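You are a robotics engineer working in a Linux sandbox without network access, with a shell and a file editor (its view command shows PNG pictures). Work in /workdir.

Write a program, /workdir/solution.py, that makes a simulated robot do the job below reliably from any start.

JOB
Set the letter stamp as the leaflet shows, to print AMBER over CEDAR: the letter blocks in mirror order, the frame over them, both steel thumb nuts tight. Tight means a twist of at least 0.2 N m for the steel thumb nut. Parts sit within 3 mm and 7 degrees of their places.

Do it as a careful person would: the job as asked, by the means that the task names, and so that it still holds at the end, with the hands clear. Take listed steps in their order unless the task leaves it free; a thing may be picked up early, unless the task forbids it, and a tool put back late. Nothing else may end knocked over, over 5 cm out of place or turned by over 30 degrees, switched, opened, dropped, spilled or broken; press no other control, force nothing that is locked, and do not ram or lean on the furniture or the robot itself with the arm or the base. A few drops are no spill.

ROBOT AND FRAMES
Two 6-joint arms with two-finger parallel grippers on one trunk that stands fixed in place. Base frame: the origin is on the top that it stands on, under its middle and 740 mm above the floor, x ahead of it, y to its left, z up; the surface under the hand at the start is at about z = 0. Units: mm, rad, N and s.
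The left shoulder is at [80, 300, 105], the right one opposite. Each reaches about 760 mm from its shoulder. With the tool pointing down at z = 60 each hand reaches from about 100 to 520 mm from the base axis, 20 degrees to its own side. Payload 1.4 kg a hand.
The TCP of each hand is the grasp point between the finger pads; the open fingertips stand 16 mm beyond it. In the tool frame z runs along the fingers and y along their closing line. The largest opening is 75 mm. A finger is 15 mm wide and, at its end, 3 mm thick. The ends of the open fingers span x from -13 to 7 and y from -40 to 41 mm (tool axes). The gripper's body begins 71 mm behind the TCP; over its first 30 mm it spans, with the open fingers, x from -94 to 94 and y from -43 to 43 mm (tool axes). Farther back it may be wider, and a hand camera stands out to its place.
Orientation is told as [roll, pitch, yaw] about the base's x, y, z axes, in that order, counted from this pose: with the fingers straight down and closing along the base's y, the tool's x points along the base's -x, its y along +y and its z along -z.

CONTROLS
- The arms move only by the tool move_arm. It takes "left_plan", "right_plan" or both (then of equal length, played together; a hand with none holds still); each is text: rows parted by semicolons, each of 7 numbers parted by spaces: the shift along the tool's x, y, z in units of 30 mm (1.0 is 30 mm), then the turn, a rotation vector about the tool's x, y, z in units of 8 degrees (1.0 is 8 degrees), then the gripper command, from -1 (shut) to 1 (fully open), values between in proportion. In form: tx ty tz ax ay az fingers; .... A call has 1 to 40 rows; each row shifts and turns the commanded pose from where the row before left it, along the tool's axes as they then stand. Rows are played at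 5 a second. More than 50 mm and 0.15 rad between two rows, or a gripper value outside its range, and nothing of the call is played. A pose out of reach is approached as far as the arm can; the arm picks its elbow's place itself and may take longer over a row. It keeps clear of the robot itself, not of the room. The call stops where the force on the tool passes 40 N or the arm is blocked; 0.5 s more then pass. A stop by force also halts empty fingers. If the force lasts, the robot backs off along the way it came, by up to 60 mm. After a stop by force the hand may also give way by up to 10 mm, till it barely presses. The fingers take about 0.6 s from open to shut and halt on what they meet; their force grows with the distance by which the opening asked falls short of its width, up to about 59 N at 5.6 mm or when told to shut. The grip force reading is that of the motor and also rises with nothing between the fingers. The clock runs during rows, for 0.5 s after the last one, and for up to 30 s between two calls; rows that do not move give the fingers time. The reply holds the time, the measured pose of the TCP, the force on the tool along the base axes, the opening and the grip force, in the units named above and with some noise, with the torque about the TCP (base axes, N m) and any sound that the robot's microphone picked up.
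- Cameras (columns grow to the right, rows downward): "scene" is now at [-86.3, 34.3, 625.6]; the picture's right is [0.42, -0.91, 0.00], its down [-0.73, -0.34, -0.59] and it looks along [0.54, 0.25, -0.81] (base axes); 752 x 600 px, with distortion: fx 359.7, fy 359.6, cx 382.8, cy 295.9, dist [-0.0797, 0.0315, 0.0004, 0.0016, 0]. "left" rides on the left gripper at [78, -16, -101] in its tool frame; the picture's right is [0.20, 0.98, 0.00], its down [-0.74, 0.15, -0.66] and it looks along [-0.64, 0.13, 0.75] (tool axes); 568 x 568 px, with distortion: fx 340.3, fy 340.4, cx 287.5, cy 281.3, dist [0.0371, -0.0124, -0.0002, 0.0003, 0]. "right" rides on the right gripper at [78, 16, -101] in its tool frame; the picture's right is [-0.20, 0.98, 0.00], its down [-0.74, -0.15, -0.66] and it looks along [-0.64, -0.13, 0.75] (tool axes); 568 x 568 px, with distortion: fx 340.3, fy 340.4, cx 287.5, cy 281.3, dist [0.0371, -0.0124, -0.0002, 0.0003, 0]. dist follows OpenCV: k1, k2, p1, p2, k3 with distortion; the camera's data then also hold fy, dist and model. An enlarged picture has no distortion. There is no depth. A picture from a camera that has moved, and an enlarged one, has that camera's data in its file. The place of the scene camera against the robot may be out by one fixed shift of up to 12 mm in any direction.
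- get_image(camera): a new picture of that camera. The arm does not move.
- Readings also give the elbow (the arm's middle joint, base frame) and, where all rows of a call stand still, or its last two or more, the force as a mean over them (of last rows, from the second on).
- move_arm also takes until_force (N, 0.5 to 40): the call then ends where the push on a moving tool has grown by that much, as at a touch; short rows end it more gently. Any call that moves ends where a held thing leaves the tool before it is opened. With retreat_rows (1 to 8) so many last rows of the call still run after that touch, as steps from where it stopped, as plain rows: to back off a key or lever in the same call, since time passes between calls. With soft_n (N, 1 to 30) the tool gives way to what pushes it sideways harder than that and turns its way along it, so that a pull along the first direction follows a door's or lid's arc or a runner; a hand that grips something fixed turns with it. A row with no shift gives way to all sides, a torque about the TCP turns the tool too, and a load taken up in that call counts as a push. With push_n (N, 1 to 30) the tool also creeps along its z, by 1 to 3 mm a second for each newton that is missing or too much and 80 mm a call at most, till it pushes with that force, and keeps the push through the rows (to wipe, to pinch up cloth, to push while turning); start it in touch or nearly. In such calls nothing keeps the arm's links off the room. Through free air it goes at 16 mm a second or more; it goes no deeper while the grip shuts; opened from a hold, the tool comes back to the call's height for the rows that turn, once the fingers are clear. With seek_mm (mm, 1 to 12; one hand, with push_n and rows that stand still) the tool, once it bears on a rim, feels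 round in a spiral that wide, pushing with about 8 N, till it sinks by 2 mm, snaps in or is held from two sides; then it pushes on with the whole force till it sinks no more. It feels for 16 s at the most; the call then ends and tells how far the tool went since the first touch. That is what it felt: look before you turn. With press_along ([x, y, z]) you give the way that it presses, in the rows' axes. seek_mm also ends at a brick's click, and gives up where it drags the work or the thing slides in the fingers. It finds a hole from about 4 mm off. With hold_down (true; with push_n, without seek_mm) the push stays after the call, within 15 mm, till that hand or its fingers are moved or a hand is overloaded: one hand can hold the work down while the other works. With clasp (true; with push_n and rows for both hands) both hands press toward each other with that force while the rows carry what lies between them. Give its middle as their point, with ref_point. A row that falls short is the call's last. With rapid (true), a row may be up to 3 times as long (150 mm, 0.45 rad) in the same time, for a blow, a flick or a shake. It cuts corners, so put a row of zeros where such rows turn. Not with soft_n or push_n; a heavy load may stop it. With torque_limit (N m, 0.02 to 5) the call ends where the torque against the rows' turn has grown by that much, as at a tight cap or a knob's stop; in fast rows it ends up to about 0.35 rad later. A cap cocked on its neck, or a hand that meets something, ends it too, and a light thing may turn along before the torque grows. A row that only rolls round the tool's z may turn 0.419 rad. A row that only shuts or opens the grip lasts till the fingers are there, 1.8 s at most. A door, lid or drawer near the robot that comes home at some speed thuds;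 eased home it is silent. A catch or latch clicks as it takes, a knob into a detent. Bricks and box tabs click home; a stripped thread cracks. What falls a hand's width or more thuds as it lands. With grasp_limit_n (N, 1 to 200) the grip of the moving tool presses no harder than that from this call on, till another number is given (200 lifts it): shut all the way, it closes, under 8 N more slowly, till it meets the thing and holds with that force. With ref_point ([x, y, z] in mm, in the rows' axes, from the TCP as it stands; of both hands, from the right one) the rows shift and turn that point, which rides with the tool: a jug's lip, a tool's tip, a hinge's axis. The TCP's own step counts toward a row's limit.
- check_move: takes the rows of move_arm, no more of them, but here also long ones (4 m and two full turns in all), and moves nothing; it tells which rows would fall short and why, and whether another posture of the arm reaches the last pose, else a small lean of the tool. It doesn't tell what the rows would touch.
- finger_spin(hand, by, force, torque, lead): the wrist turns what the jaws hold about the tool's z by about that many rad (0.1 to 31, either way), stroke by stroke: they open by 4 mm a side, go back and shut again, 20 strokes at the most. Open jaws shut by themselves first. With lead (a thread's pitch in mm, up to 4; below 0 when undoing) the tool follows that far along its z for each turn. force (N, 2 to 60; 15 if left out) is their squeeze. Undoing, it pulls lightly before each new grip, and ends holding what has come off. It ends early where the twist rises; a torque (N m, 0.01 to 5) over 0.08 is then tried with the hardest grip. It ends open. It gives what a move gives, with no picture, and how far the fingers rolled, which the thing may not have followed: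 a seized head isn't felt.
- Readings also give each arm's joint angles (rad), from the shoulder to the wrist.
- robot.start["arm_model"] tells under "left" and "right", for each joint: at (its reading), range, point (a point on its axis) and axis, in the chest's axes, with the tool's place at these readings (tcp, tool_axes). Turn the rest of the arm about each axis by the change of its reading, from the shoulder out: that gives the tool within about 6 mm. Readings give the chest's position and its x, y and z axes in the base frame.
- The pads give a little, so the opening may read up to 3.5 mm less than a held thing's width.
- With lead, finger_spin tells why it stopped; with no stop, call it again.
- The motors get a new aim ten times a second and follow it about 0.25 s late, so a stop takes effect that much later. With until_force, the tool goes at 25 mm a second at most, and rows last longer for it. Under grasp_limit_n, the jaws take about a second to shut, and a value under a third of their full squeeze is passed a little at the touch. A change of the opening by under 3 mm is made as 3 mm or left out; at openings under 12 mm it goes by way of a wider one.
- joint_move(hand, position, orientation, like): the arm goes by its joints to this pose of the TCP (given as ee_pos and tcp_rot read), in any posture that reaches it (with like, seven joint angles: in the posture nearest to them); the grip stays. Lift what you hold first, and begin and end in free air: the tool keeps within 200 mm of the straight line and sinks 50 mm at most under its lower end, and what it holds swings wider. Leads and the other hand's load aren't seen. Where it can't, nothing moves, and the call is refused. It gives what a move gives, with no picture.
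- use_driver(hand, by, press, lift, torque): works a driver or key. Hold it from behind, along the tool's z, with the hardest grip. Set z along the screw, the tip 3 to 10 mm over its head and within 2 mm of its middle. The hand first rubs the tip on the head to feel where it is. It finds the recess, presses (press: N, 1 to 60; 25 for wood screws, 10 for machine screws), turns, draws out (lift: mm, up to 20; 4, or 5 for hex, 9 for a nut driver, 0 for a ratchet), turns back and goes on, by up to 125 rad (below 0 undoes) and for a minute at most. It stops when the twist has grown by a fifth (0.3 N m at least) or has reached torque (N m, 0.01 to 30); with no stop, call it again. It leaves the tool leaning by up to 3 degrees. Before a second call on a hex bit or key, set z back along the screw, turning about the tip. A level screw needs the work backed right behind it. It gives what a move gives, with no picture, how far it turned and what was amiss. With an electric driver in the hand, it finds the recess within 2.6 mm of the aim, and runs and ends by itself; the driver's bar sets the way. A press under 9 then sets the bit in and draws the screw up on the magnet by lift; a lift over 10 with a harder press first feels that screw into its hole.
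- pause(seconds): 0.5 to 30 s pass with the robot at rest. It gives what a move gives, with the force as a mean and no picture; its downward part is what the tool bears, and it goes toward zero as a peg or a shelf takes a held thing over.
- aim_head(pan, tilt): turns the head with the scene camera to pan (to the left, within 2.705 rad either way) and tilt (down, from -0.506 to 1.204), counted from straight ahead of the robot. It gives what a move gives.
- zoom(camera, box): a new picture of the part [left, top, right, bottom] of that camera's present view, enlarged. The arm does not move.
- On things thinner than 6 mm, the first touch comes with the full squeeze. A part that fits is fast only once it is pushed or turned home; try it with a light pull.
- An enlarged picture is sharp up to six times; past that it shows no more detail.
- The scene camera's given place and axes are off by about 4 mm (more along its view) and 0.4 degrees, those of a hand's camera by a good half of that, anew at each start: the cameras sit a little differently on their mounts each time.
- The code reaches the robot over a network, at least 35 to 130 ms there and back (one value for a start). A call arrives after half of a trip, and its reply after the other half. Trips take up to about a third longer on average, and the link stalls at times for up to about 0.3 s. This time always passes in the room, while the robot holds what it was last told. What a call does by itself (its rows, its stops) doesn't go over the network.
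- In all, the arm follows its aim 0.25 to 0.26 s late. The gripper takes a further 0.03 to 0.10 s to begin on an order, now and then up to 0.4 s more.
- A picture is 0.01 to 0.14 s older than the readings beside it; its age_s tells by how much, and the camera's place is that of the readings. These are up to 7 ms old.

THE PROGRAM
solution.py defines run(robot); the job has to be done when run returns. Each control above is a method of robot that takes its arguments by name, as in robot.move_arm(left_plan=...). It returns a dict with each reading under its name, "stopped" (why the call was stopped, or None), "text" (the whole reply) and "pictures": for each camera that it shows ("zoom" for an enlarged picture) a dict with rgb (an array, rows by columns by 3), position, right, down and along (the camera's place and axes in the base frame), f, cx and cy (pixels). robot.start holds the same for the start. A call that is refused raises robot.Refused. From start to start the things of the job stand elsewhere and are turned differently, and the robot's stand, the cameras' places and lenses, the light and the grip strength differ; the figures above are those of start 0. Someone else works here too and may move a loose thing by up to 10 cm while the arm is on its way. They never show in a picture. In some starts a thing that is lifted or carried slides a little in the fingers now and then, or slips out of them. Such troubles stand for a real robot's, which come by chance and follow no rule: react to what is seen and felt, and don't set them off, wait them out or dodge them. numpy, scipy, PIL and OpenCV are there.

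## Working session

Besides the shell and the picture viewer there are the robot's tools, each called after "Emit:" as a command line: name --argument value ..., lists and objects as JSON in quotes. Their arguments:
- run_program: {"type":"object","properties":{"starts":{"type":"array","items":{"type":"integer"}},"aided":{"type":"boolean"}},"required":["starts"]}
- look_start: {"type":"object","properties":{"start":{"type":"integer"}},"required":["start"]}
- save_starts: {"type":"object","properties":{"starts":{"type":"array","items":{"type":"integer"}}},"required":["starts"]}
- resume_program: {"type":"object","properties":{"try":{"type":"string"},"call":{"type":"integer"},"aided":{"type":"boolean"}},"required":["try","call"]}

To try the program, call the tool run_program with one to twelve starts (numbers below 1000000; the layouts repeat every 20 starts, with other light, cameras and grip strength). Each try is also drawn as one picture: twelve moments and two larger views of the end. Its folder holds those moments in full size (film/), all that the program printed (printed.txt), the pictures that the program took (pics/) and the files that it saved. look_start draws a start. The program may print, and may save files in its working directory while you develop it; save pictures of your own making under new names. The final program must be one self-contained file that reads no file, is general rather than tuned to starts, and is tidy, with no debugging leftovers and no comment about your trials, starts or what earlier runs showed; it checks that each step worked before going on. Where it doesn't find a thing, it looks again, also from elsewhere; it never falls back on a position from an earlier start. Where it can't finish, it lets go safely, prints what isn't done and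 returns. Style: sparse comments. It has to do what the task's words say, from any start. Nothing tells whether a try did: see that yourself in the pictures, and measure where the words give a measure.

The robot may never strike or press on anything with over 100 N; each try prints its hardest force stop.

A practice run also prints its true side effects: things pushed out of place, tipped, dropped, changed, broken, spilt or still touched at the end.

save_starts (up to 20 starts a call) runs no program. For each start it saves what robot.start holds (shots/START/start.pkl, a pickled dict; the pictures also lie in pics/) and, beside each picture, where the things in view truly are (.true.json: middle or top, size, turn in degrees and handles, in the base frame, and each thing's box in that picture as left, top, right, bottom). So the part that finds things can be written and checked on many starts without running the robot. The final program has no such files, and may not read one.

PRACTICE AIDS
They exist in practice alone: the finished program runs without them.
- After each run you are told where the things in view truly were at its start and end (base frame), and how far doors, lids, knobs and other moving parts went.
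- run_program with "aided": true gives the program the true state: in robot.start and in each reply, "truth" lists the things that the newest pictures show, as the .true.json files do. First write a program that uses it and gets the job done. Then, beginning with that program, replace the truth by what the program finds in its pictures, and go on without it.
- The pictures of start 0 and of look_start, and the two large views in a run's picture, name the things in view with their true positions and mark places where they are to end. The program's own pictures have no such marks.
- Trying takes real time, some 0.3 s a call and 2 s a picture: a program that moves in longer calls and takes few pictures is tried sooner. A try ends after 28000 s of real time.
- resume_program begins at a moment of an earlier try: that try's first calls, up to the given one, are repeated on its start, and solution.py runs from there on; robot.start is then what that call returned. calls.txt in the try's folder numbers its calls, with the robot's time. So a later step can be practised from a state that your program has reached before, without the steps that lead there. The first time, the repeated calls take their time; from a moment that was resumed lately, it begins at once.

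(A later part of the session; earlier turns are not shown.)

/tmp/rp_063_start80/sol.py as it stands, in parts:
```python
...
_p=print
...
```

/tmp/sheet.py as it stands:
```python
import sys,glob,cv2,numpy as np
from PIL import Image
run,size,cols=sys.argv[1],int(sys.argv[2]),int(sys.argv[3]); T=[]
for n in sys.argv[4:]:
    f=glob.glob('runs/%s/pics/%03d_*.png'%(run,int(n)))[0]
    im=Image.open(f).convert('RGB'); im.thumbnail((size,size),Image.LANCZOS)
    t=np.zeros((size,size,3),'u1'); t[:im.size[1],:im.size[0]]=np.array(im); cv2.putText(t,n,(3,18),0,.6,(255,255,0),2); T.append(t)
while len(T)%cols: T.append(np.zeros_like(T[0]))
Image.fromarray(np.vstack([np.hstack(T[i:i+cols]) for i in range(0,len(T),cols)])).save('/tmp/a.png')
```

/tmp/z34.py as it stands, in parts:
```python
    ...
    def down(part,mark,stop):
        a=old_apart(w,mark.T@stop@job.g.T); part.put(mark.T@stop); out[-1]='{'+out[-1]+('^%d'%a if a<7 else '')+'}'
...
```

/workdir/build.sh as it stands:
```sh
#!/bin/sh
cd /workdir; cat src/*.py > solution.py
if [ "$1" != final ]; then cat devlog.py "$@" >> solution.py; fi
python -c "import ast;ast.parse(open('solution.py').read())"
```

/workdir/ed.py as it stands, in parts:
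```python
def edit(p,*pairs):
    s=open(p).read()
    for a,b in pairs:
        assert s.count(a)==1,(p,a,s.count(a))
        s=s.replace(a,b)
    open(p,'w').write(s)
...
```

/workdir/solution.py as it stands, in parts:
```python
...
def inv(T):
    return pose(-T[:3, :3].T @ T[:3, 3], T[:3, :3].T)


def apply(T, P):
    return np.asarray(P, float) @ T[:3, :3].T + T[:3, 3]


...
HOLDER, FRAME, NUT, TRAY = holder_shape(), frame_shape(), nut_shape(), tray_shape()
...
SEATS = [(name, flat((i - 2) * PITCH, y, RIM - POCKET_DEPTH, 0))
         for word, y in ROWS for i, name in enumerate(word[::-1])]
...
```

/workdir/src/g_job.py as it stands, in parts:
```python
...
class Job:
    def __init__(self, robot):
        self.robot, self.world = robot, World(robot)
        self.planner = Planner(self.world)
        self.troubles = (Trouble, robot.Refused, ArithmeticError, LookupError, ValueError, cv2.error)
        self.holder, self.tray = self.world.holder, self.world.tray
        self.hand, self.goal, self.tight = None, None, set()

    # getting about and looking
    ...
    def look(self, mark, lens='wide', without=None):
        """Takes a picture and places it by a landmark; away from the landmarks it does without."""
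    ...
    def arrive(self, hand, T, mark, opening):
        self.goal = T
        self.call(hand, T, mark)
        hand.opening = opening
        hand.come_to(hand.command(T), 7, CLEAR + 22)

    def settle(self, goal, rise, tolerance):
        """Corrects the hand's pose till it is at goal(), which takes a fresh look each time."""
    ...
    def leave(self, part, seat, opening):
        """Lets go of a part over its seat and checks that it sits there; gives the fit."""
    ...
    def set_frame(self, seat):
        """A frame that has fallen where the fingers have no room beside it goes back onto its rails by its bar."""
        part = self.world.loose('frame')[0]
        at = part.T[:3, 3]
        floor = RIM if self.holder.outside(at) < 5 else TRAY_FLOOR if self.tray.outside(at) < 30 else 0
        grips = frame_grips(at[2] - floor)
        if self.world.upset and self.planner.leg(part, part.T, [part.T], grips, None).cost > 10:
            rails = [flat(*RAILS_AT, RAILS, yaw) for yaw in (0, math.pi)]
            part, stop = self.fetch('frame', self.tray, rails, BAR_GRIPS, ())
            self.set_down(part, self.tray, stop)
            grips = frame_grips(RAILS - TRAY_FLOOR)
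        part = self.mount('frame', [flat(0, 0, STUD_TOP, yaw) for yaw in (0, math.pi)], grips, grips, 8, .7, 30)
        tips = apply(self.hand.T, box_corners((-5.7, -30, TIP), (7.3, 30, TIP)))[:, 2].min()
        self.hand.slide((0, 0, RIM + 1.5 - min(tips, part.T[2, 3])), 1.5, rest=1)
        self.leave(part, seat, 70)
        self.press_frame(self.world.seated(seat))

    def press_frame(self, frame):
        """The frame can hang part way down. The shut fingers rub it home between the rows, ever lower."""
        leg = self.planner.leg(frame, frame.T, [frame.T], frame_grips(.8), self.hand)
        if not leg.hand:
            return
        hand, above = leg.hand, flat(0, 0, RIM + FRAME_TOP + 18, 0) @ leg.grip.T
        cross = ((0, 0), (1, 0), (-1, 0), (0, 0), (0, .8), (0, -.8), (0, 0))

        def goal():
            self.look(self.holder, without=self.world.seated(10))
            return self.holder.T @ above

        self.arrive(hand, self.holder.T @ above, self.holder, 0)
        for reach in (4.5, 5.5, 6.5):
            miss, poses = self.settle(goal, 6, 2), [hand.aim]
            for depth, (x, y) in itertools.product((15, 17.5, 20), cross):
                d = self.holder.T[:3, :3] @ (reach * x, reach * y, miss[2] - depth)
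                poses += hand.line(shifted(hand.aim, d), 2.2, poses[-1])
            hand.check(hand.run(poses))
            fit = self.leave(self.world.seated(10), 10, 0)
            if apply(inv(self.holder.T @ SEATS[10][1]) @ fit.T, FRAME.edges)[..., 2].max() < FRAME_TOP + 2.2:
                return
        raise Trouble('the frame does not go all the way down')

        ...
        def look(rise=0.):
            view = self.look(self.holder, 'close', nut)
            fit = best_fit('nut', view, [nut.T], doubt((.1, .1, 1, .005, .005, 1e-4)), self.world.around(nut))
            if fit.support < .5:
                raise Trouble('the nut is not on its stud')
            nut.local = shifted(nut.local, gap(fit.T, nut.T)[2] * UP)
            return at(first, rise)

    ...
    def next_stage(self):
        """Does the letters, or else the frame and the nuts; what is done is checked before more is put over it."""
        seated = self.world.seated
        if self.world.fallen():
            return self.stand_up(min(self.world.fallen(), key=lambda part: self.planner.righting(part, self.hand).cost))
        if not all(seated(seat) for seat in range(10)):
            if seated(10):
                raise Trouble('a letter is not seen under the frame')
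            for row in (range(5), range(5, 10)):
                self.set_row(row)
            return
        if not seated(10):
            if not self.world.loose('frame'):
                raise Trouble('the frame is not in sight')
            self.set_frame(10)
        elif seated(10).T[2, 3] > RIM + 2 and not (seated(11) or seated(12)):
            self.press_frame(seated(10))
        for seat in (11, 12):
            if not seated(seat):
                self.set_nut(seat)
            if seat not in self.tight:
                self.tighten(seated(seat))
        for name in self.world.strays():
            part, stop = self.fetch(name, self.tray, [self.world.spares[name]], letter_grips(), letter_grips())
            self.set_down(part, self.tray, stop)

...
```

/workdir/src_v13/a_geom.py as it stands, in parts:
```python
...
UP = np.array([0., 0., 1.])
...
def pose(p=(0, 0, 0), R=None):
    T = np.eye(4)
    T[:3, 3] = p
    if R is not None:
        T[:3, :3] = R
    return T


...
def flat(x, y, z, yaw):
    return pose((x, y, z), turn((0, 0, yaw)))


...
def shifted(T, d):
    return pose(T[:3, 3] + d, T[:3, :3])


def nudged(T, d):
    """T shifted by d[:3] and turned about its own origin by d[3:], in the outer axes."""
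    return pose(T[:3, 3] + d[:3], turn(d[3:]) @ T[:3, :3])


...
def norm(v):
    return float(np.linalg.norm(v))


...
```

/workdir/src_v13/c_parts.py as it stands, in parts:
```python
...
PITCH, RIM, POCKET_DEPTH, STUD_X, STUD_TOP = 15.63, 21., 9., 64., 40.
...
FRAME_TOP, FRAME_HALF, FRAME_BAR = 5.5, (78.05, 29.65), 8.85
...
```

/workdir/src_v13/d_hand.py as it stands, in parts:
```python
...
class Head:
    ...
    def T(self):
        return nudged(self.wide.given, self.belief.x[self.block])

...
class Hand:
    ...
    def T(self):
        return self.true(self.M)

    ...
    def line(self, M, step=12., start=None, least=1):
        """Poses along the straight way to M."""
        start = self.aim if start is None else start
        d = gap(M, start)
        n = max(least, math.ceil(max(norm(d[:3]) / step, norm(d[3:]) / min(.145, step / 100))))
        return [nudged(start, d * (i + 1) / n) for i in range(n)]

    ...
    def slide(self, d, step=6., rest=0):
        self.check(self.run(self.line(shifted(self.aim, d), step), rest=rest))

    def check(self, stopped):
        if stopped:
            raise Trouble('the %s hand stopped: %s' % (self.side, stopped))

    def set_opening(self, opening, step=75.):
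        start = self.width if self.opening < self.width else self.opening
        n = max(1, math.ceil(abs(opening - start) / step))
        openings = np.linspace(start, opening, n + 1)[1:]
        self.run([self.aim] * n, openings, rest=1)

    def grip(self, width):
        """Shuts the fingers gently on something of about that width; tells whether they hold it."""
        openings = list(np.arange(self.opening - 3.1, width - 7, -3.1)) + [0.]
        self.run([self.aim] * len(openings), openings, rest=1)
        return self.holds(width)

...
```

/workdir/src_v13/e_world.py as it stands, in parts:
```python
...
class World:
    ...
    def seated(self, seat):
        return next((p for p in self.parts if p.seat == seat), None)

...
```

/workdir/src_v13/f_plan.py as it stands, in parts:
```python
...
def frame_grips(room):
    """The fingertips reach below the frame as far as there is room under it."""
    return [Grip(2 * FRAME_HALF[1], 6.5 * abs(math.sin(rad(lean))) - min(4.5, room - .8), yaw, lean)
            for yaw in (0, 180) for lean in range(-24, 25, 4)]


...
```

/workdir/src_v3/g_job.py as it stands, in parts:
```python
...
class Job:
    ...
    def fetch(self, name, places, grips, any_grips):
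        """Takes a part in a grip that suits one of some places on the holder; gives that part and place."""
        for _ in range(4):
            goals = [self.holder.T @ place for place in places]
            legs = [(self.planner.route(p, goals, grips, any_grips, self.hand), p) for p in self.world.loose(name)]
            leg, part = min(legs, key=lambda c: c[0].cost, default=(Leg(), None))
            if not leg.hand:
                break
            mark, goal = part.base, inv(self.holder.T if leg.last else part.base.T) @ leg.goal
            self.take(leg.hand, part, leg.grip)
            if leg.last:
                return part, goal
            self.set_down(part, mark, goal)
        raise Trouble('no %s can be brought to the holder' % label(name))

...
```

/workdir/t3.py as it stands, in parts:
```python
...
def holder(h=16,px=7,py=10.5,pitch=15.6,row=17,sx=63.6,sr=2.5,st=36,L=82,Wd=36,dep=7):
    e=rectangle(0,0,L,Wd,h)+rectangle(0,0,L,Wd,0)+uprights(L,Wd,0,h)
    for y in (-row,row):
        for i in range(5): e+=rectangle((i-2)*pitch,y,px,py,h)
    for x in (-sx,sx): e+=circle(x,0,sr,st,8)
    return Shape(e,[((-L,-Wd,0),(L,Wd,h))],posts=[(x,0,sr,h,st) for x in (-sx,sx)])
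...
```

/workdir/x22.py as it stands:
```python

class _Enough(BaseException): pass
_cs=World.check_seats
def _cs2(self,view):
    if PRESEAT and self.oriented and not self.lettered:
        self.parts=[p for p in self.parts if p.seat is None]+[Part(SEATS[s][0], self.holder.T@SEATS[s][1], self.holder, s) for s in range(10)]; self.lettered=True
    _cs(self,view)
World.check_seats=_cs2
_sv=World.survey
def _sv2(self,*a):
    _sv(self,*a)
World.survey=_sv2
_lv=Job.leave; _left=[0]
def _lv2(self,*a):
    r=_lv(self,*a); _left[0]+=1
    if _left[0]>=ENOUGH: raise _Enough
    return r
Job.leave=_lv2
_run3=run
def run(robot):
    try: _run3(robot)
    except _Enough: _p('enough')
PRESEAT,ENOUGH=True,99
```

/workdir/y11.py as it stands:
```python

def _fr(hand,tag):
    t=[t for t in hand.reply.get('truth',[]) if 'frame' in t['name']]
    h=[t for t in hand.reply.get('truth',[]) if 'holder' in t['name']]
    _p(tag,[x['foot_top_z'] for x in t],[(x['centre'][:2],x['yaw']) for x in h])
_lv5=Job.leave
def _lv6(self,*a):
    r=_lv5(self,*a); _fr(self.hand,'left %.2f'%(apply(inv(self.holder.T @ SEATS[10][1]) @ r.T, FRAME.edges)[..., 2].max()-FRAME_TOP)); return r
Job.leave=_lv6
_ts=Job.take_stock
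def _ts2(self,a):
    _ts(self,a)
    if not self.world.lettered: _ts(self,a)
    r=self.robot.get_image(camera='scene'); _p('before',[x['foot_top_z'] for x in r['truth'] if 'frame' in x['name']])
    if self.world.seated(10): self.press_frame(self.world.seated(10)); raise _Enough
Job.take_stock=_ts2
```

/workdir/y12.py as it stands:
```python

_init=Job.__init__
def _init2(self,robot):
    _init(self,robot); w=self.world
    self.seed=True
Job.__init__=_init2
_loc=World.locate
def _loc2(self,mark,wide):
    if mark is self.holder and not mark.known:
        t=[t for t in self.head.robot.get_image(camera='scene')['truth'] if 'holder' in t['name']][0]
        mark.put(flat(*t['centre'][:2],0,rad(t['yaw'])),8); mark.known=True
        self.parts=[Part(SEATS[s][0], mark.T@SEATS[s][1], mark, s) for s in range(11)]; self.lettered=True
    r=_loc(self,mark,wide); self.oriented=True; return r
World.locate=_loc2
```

```bash
cd /workdir; R=runs/067_start116; grep -n "aim_head" $R/calls.txt | tr '\n' ' '; ls $R/pics/*scene.png | xargs -n1 basename | tr '\n' ' '; echo; R=runs/066_start110; grep -n "aim_head" $R/calls.txt | tr '\n' ' '; ls $R/pics/*scene.png | xargs -n1 basename | tr '\n' ' '; echo; ls runs/067_start116/pics/*.png | xargs -n1 basename | awk -F_ '$1>280 && $1<500 {printf "%s ", $1}'
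```

```text
5:5 7.9 s aim_head 230:230 422.5 s aim_head 279:279 525.4 s aim_head 351:351 715.0 s aim_head 555:555 1205.2 s aim_head 000_scene.png 008_scene.png 268_scene.png 320_scene.png 397_scene.png 610_scene.png 
5:5 8.2 s aim_head 235:235 468.5 s aim_head 288:288 584.1 s aim_head 616:616 1312.9 s aim_head 000_scene.png 008_scene.png 275_scene.png 332_scene.png 675_scene.png 
282 285 286 287 289 290 292 293 296 297 301 303 307 311 313 320 321 322 323 324 326 328 331 332 336 337 339 341 343 345 348 351 353 357 362 368 373 379 384 390 397 398 399 400 401 403 405 407 411 413 419 424 429 435 440 442 448 453 459 461 465 467 482 484 486 489 490 493 494 496 499 
```

```bash
cd /workdir && cat > y13.py <<'EOF'

def _press(self,frame):
    for x in SPOTS:
        frame=self.world.seated(10)
        spot=flat(x,0,RIM+FRAME_TOP+18,0); opening=22 if x else 0
        leg=self.planner.leg(frame,frame.T@pose((x,0,0)),[frame.T@pose((x,0,0))],frame_grips(.8),self.hand); hand=leg.hand
        above=spot@leg.grip.T
        def goal():
            self.look(self.holder, without=self.world.seated(10))
            return self.holder.T @ above
        self.arrive(hand, self.holder.T @ above, self.holder, opening)
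        miss=self.settle(goal,6,2); base=hand.aim
        hand.slide((0,0,miss[2]-14),3)
        n=70; poses=[]
        for t in np.arange(1,n+1)/n:
            r=5*math.sin(10*math.pi*t); a=math.pi*t
            poses.append(shifted(base,self.holder.T[:3,:3]@(r*math.cos(a),.85*r*math.sin(a),miss[2]-14.5-5.5*t)))
        out=[]
        for i in range(0,n,14):
            hand.check(hand.run(poses[i:i+14])); t=[t for t in hand.reply['truth'] if 'frame' in t['name']][0]
            out.append('%d-%d/%s/%.0fN'%(*t['foot_top_z'],t['tilt'],hand.push))
        _p(x,hand.side,leg.grip.lean,' '.join(out))
        self.leave(self.world.seated(10),10,opening)
        if t['foot_top_z'][1]<28: return
Job.press_frame=_press
SPOTS=(0,0,0,64,-64,0)
EOF
./build.sh x22.py y11.py y12.py y13.py
```

```text
(no output)
```

Emit:
resume_program --try "051_start71" --call 313 --aided true

```text
start 71: the program ran to its end; ended at 676 s after 29 calls; force stops 0; side effects: none; picture: runs/080_start71/film.png
truly, at the start (base frame, mm): brass letter holder middle [246.0, 77.0, 21.0], turned -78.0 degrees; letter a middle [393.0, 52.0, 19.0], turned -88.0 degrees; letter a middle [395.0, 10.0, 19.0], turned -88.0 degrees; letter b middle [396.0, -32.0, 19.0], turned -88.0 degrees; letter c middle [397.0, -74.0, 19.0], turned -88.0 degrees; letter d middle [399.0, -116.0, 19.0], turned -88.0 degrees; letter e middle [400.0, -158.0, 19.0], turned -88.0 degrees; letter e middle [402.0, -200.0, 19.0], turned -88.0 degrees; letter m middle [352.0, -34.0, 19.0], turned -88.0 degrees; letter r middle [355.0, -118.0, 19.0], turned -88.0 degrees; letter r middle [356.0, -160.0, 19.0], turned -88.0 degrees; locking frame middle [454.0, -13.0, 21.0], turned -88.0 degrees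; steel thumb nut middle [457.0, -131.0, 14.0], turned 92.0 degrees; steel thumb nut middle [459.0, -188.0, 14.0], turned 92.0 degrees; long divider middle [398.0, 290.0, 29.0], turned -90.0 degrees; mould pipe middle [433.0, -325.0, 50.0], turned -90.0 degrees
truly, at the end (base frame, mm): brass letter holder middle [246.0, 77.0, 21.0], turned -78.0 degrees; letter a middle [226.0, 89.0, 25.0], turned -78.0 degrees; letter a middle [269.0, 51.0, 25.0], turned -78.0 degrees; letter b middle [263.0, 81.0, 25.0], turned -78.0 degrees; letter c middle [236.0, 43.0, 25.0], turned -78.0 degrees; letter d middle [229.0, 74.0, 25.0], turned -78.0 degrees; letter e middle [259.0, 96.0, 25.0], turned -78.0 degrees; letter e middle [233.0, 58.0, 25.0], turned -79.0 degrees; letter m middle [266.0, 65.0, 25.0], turned -78.0 degrees; letter r middle [256.0, 111.0, 25.0], turned -77.0 degrees; letter r middle [222.0, 104.0, 25.0], turned -78.0 degrees; locking frame middle [246.0, 78.0, 24.0], turned -78.0 degrees; steel thumb nut middle [457.0, -131.0, 14.0], turned 92.0 degrees; steel thumb nut middle [459.0, -188.0, 14.0], turned 92.0 degrees; letter k middle [349.0, 50.0, 19.0], turned -88.0 degrees; mould pipe middle [253.0, -325.0, 50.0], turned -90.0 degrees
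before [[25.0, 31.0]]
0 left 0 21-27/0/-0N 21-27/0/5N 21-27/0/9N 21-27/0/9N 21-27/0/13N
left 0.40 [[21.0, 27.0]] [([246.0, 77.0], -78.0)]
calls 30 pics 13
enough
```

```bash
cd /workdir && cat > y13.py <<'EOF'

Job.leave=_lv5
def _tf(hand): return [t for t in hand.reply['truth'] if 'frame' in t['name']][0]
def _cross(k,z):
    cross = ((0, 0), (1, 0), (-1, 0), (0, 0), (0, .8), (0, -.8), (0, 0)); reach=(4.5,5.5,6.5)[k%3]; P=[np.array([0,0,0.])]
    for depth,(x,y) in itertools.product((15,17.5,20),cross):
        q=np.array((reach*x,reach*y,z-depth)); n=max(1,math.ceil(norm(q-P[-1])/2.2)); a=P[-1]; P+=[a+(q-a)*(i+1)/n for i in range(n)]
    return P
def _star(k,z):
    P=[np.array([0,0,(z-13)*s/4]) for s in range(1,5)]
    for t in np.arange(1,71)/70:
        r=5*math.sin(10*math.pi*t); a=math.pi*t*2+k
        P.append(np.array((r*math.cos(a),.85*r*math.sin(a),z-13-7*t)))
    return P
def _press(self,frame):
    rng=np.random.default_rng(1); leg=self.planner.leg(frame,frame.T,[frame.T],frame_grips(.8),self.hand); hand=leg.hand; hangs=0
    above=flat(0,0,RIM+FRAME_TOP+18,0)@leg.grip.T
    def goal():
        self.look(self.holder, without=self.world.seated(10))
        return self.holder.T @ above
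    self.arrive(hand,self.holder.T@above,self.holder,0)
    for i in range(TRIALS):
        t=_tf(hand)
        if t['foot_top_z'][1]>28:
            hangs+=1; pat=(_cross,_star)[hangs%2]; out=[]; t0=t
            for k in range(4):
                hand.set_opening(0); miss=self.settle(goal,6,2); base=hand.aim
                P=[shifted(base,self.holder.T[:3,:3]@p) for p in pat(k,miss[2])]
                for j in range(0,len(P),19):
                    hand.check(hand.run(P[j:j+19])); t=_tf(hand); out.append('%d-%d'%tuple(t['foot_top_z']))
                    if t['foot_top_z'][1]<28: break
                hand.slide(20*UP,5); out.append('|')
                if t['foot_top_z'][1]<28: break
            _p(i,pat.__name__,t0['foot_top_z'],' '.join(out))
        hand.set_opening(72); miss=self.settle(goal,6,2)
        hand.slide((0,0,miss[2]-18-FRAME_TOP+1.5),3,rest=1); hand.grip(59.3)
        hand.slide(9.5*UP,1.5); a=rng.uniform(0,6.3)
        hand.run(hand.line(nudged(hand.aim,np.r_[4*math.cos(a),4*math.sin(a),0,0,0,rng.uniform(-.03,.03)]),1.5),rest=1)
        hand.set_opening(70,4); hand.slide(16*UP,5,rest=2)
    _p('hangs',hangs)
Job.press_frame=_press
TRIALS=45
EOF
./build.sh x22.py y11.py y12.py y13.py
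```

```text
(no output)
```

Emit:
resume_program --try "051_start71" --call 313 --aided true

```text
start 71: the program ran to its end; ended at 1547 s after 499 calls; force stops 0; side effects: none; picture: runs/081_start71/film.png
truly, at the start (base frame, mm): brass letter holder middle [246.0, 77.0, 21.0], turned -78.0 degrees; letter a middle [393.0, 52.0, 19.0], turned -88.0 degrees; letter a middle [395.0, 10.0, 19.0], turned -88.0 degrees; letter b middle [396.0, -32.0, 19.0], turned -88.0 degrees; letter c middle [397.0, -74.0, 19.0], turned -88.0 degrees; letter d middle [399.0, -116.0, 19.0], turned -88.0 degrees; letter e middle [400.0, -158.0, 19.0], turned -88.0 degrees; letter e middle [402.0, -200.0, 19.0], turned -88.0 degrees; letter m middle [352.0, -34.0, 19.0], turned -88.0 degrees; letter r middle [355.0, -118.0, 19.0], turned -88.0 degrees; letter r middle [356.0, -160.0, 19.0], turned -88.0 degrees; locking frame middle [454.0, -13.0, 21.0], turned -88.0 degrees; steel thumb nut middle [457.0, -131.0, 14.0], turned 92.0 degrees; steel thumb nut middle [459.0, -188.0, 14.0], turned 92.0 degrees; long divider middle [398.0, 290.0, 29.0], turned -90.0 degrees; mould pipe middle [433.0, -325.0, 50.0], turned -90.0 degrees
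truly, at the end (base frame, mm): brass letter holder middle [248.0, 77.0, 21.0], turned -78.0 degrees; letter a middle [228.0, 89.0, 25.0], turned -78.0 degrees; letter a middle [271.0, 50.0, 25.0], turned -78.0 degrees; letter b middle [265.0, 81.0, 25.0], turned -77.0 degrees; letter c middle [238.0, 43.0, 25.0], turned -78.0 degrees; letter d middle [231.0, 74.0, 25.0], turned -78.0 degrees; letter e middle [261.0, 96.0, 25.0], turned -78.0 degrees; letter e middle [235.0, 59.0, 25.0], turned -78.0 degrees; letter m middle [268.0, 66.0, 25.0], turned -78.0 degrees; letter r middle [258.0, 112.0, 25.0], turned -78.0 degrees; letter r middle [224.0, 104.0, 25.0], turned -78.0 degrees; locking frame middle [248.0, 77.0, 24.0], turned -78.0 degrees; steel thumb nut middle [457.0, -131.0, 14.0], turned 92.0 degrees; steel thumb nut middle [459.0, -188.0, 14.0], turned 92.0 degrees; letter k middle [349.0, 50.0, 19.0], turned -88.0 degrees; mould pipe middle [253.0, -325.0, 50.0], turned -90.0 degrees
before [[25.0, 31.0]]
0 _star [25.0, 31.0] 21-27 |
20 _cross [25.0, 31.0] 25-31 21-27 |
25 _star [21.0, 31.0] 21-31 21-31 21-31 21-29 | 21-27 |
hangs 3
calls 500 pics 110
enough
```

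```bash
cd /workdir && cat > /tmp/e3.py <<'EOF'
from ed import edit
edit('src/g_job.py',
('''        """The frame can hang part way down. The shut fingers rub it home between the rows, ever lower."""''',
 '''        """The frame can hang part way down: the shut fingers rub it home between the rows, in a sinking star."""'''),
("""        cross = ((0, 0), (1, 0), (-1, 0), (0, 0), (0, .8), (0, -.8), (0, 0))
""",""),
("""        for reach in (4.5, 5.5, 6.5):
            miss, poses = self.settle(goal, 6, 2), [hand.aim]
            for depth, (x, y) in itertools.product((15, 17.5, 20), cross):
                d = self.holder.T[:3, :3] @ (reach * x, reach * y, miss[2] - depth)
                poses += hand.line(shifted(hand.aim, d), 2.2, poses[-1])
            hand.check(hand.run(poses))
""","""        for attempt in range(4):
            hand.slide((self.settle(goal, 6, 2)[2] - 13) * UP, 3)
            t = np.linspace(0, 2 * math.pi, 71)[1:]
            star = np.c_[5 * np.sin(5 * t) * np.cos(t + attempt), 4.2 * np.sin(5 * t) * np.sin(t + attempt), -1.1 * t]
            hand.check(hand.run([shifted(hand.aim, self.holder.T[:3, :3] @ d) for d in star]))
"""))
EOF
PYTHONPATH=. ./py /tmp/e3.py && grep -n "def press_frame" -A24 src/g_job.py; ./py /tmp/sheet.py 067_start116 400 4 311 313 322 379 384 390 399 407
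```

```text
288:    def press_frame(self, frame):
289-        """The frame can hang part way down: the shut fingers rub it home between the rows, in a sinking star."""
290-        leg = self.planner.leg(frame, frame.T, [frame.T], frame_grips(.8), self.hand)
291-        if not leg.hand:
292-            return
293-        hand, above = leg.hand, flat(0, 0, RIM + FRAME_TOP + 18, 0) @ leg.grip.T
294-
295-        def goal():
296-            self.look(self.holder, without=self.world.seated(10))
297-            return self.holder.T @ above
298-
299-        self.arrive(hand, self.holder.T @ above, self.holder, 0)
300-        for attempt in range(4):
301-            hand.slide((self.settle(goal, 6, 2)[2] - 13) * UP, 3)
302-            t = np.linspace(0, 2 * math.pi, 71)[1:]
303-            star = np.c_[5 * np.sin(5 * t) * np.cos(t + attempt), 4.2 * np.sin(5 * t) * np.sin(t + attempt), -1.1 * t]
304-            hand.check(hand.run([shifted(hand.aim, self.holder.T[:3, :3] @ d) for d in star]))
305-            fit = self.leave(self.world.seated(10), 10, 0)
306-            if apply(inv(self.holder.T @ SEATS[10][1]) @ fit.T, FRAME.edges)[..., 2].max() < FRAME_TOP + 2.2:
307-                return
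308-        raise Trouble('the frame does not go all the way down')
309-
310-    def set_nut(self, seat):
311-        entries = [flat(SEATS[seat][1][0, 3], 0, STUD_TOP, yaw) for yaw in np.radians(np.arange(0, 360, 30))]
312-        self.leave(self.mount('nut', entries, NUT_GRIPS, NUT_GRIPS, NUT_LEAD, .7, 6), seat, 34)
```

View /tmp/a.png

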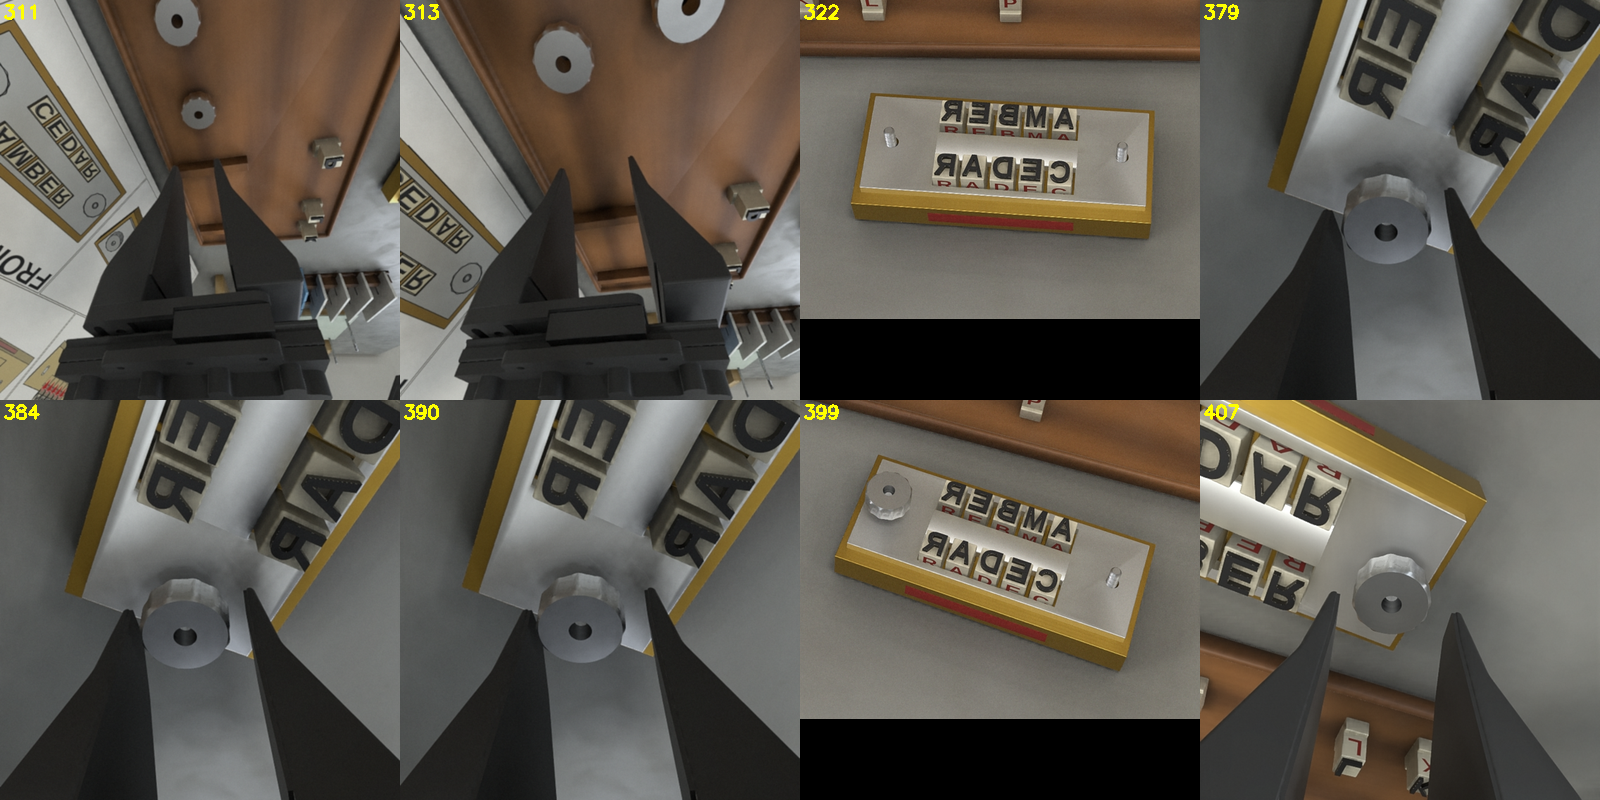

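```bash
cd /workdir && cat > /tmp/e4.py <<'EOF'
from ed import edit
edit('src/g_job.py',
("""        self.hand, self.goal, self.tight = None, None, set()
""","""        self.hand, self.goal = None, None
        self.rubs, self.pressed, self.tight = 0, False, set()
"""),
("""        self.leave(part, seat, 70)
        self.press_frame(self.world.seated(seat))
""","""        self.leave(part, seat, 70)
"""),
("""        for attempt in range(4):
            hand.slide((self.settle(goal, 6, 2)[2] - 13) * UP, 3)
            t = np.linspace(0, 2 * math.pi, 71)[1:]
            star = np.c_[5 * np.sin(5 * t) * np.cos(t + attempt), 4.2 * np.sin(5 * t) * np.sin(t + attempt), -1.1 * t]
            hand.check(hand.run([shifted(hand.aim, self.holder.T[:3, :3] @ d) for d in star]))
            fit = self.leave(self.world.seated(10), 10, 0)
            if apply(inv(self.holder.T @ SEATS[10][1]) @ fit.T, FRAME.edges)[..., 2].max() < FRAME_TOP + 2.2:
                return
""","""        for _ in range(4):
            hand.slide((self.settle(goal, 6, 2)[2] - 13) * UP, 3)
            t = np.linspace(0, 2 * math.pi, 71)[1:]
            star = np.c_[np.sin(5 * t) * np.cos(t + self.rubs), np.sin(5 * t) * np.sin(t + self.rubs), -t]
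            self.rubs += 1
            hand.check(hand.run([shifted(hand.aim, self.holder.T[:3, :3] @ d) for d in star * (5, 4.2, 1.1)]))
            fit = self.leave(self.world.seated(10), 10, 0)
            highest = apply(inv(self.holder.T @ SEATS[10][1]) @ fit.T, FRAME.edges)[..., 2].max() - FRAME_TOP
            self.pressed = highest < min(2.1 + .1 * self.rubs, 3.5)
            if self.pressed:
                return
"""),
("""        elif seated(10).T[2, 3] > RIM + 2 and not (seated(11) or seated(12)):
""","""        if not (self.pressed or seated(11) or seated(12)):
"""))
EOF
PYTHONPATH=. ./py /tmp/e4.py && rm -rf src_v14 && cp -r src src_v14 && ./build.sh final && awk 'length>120' solution.py | wc -l; md5sum solution.py
```

```text
0
b826711205f765953bd1a7bd8b988eb0  solution.py
```

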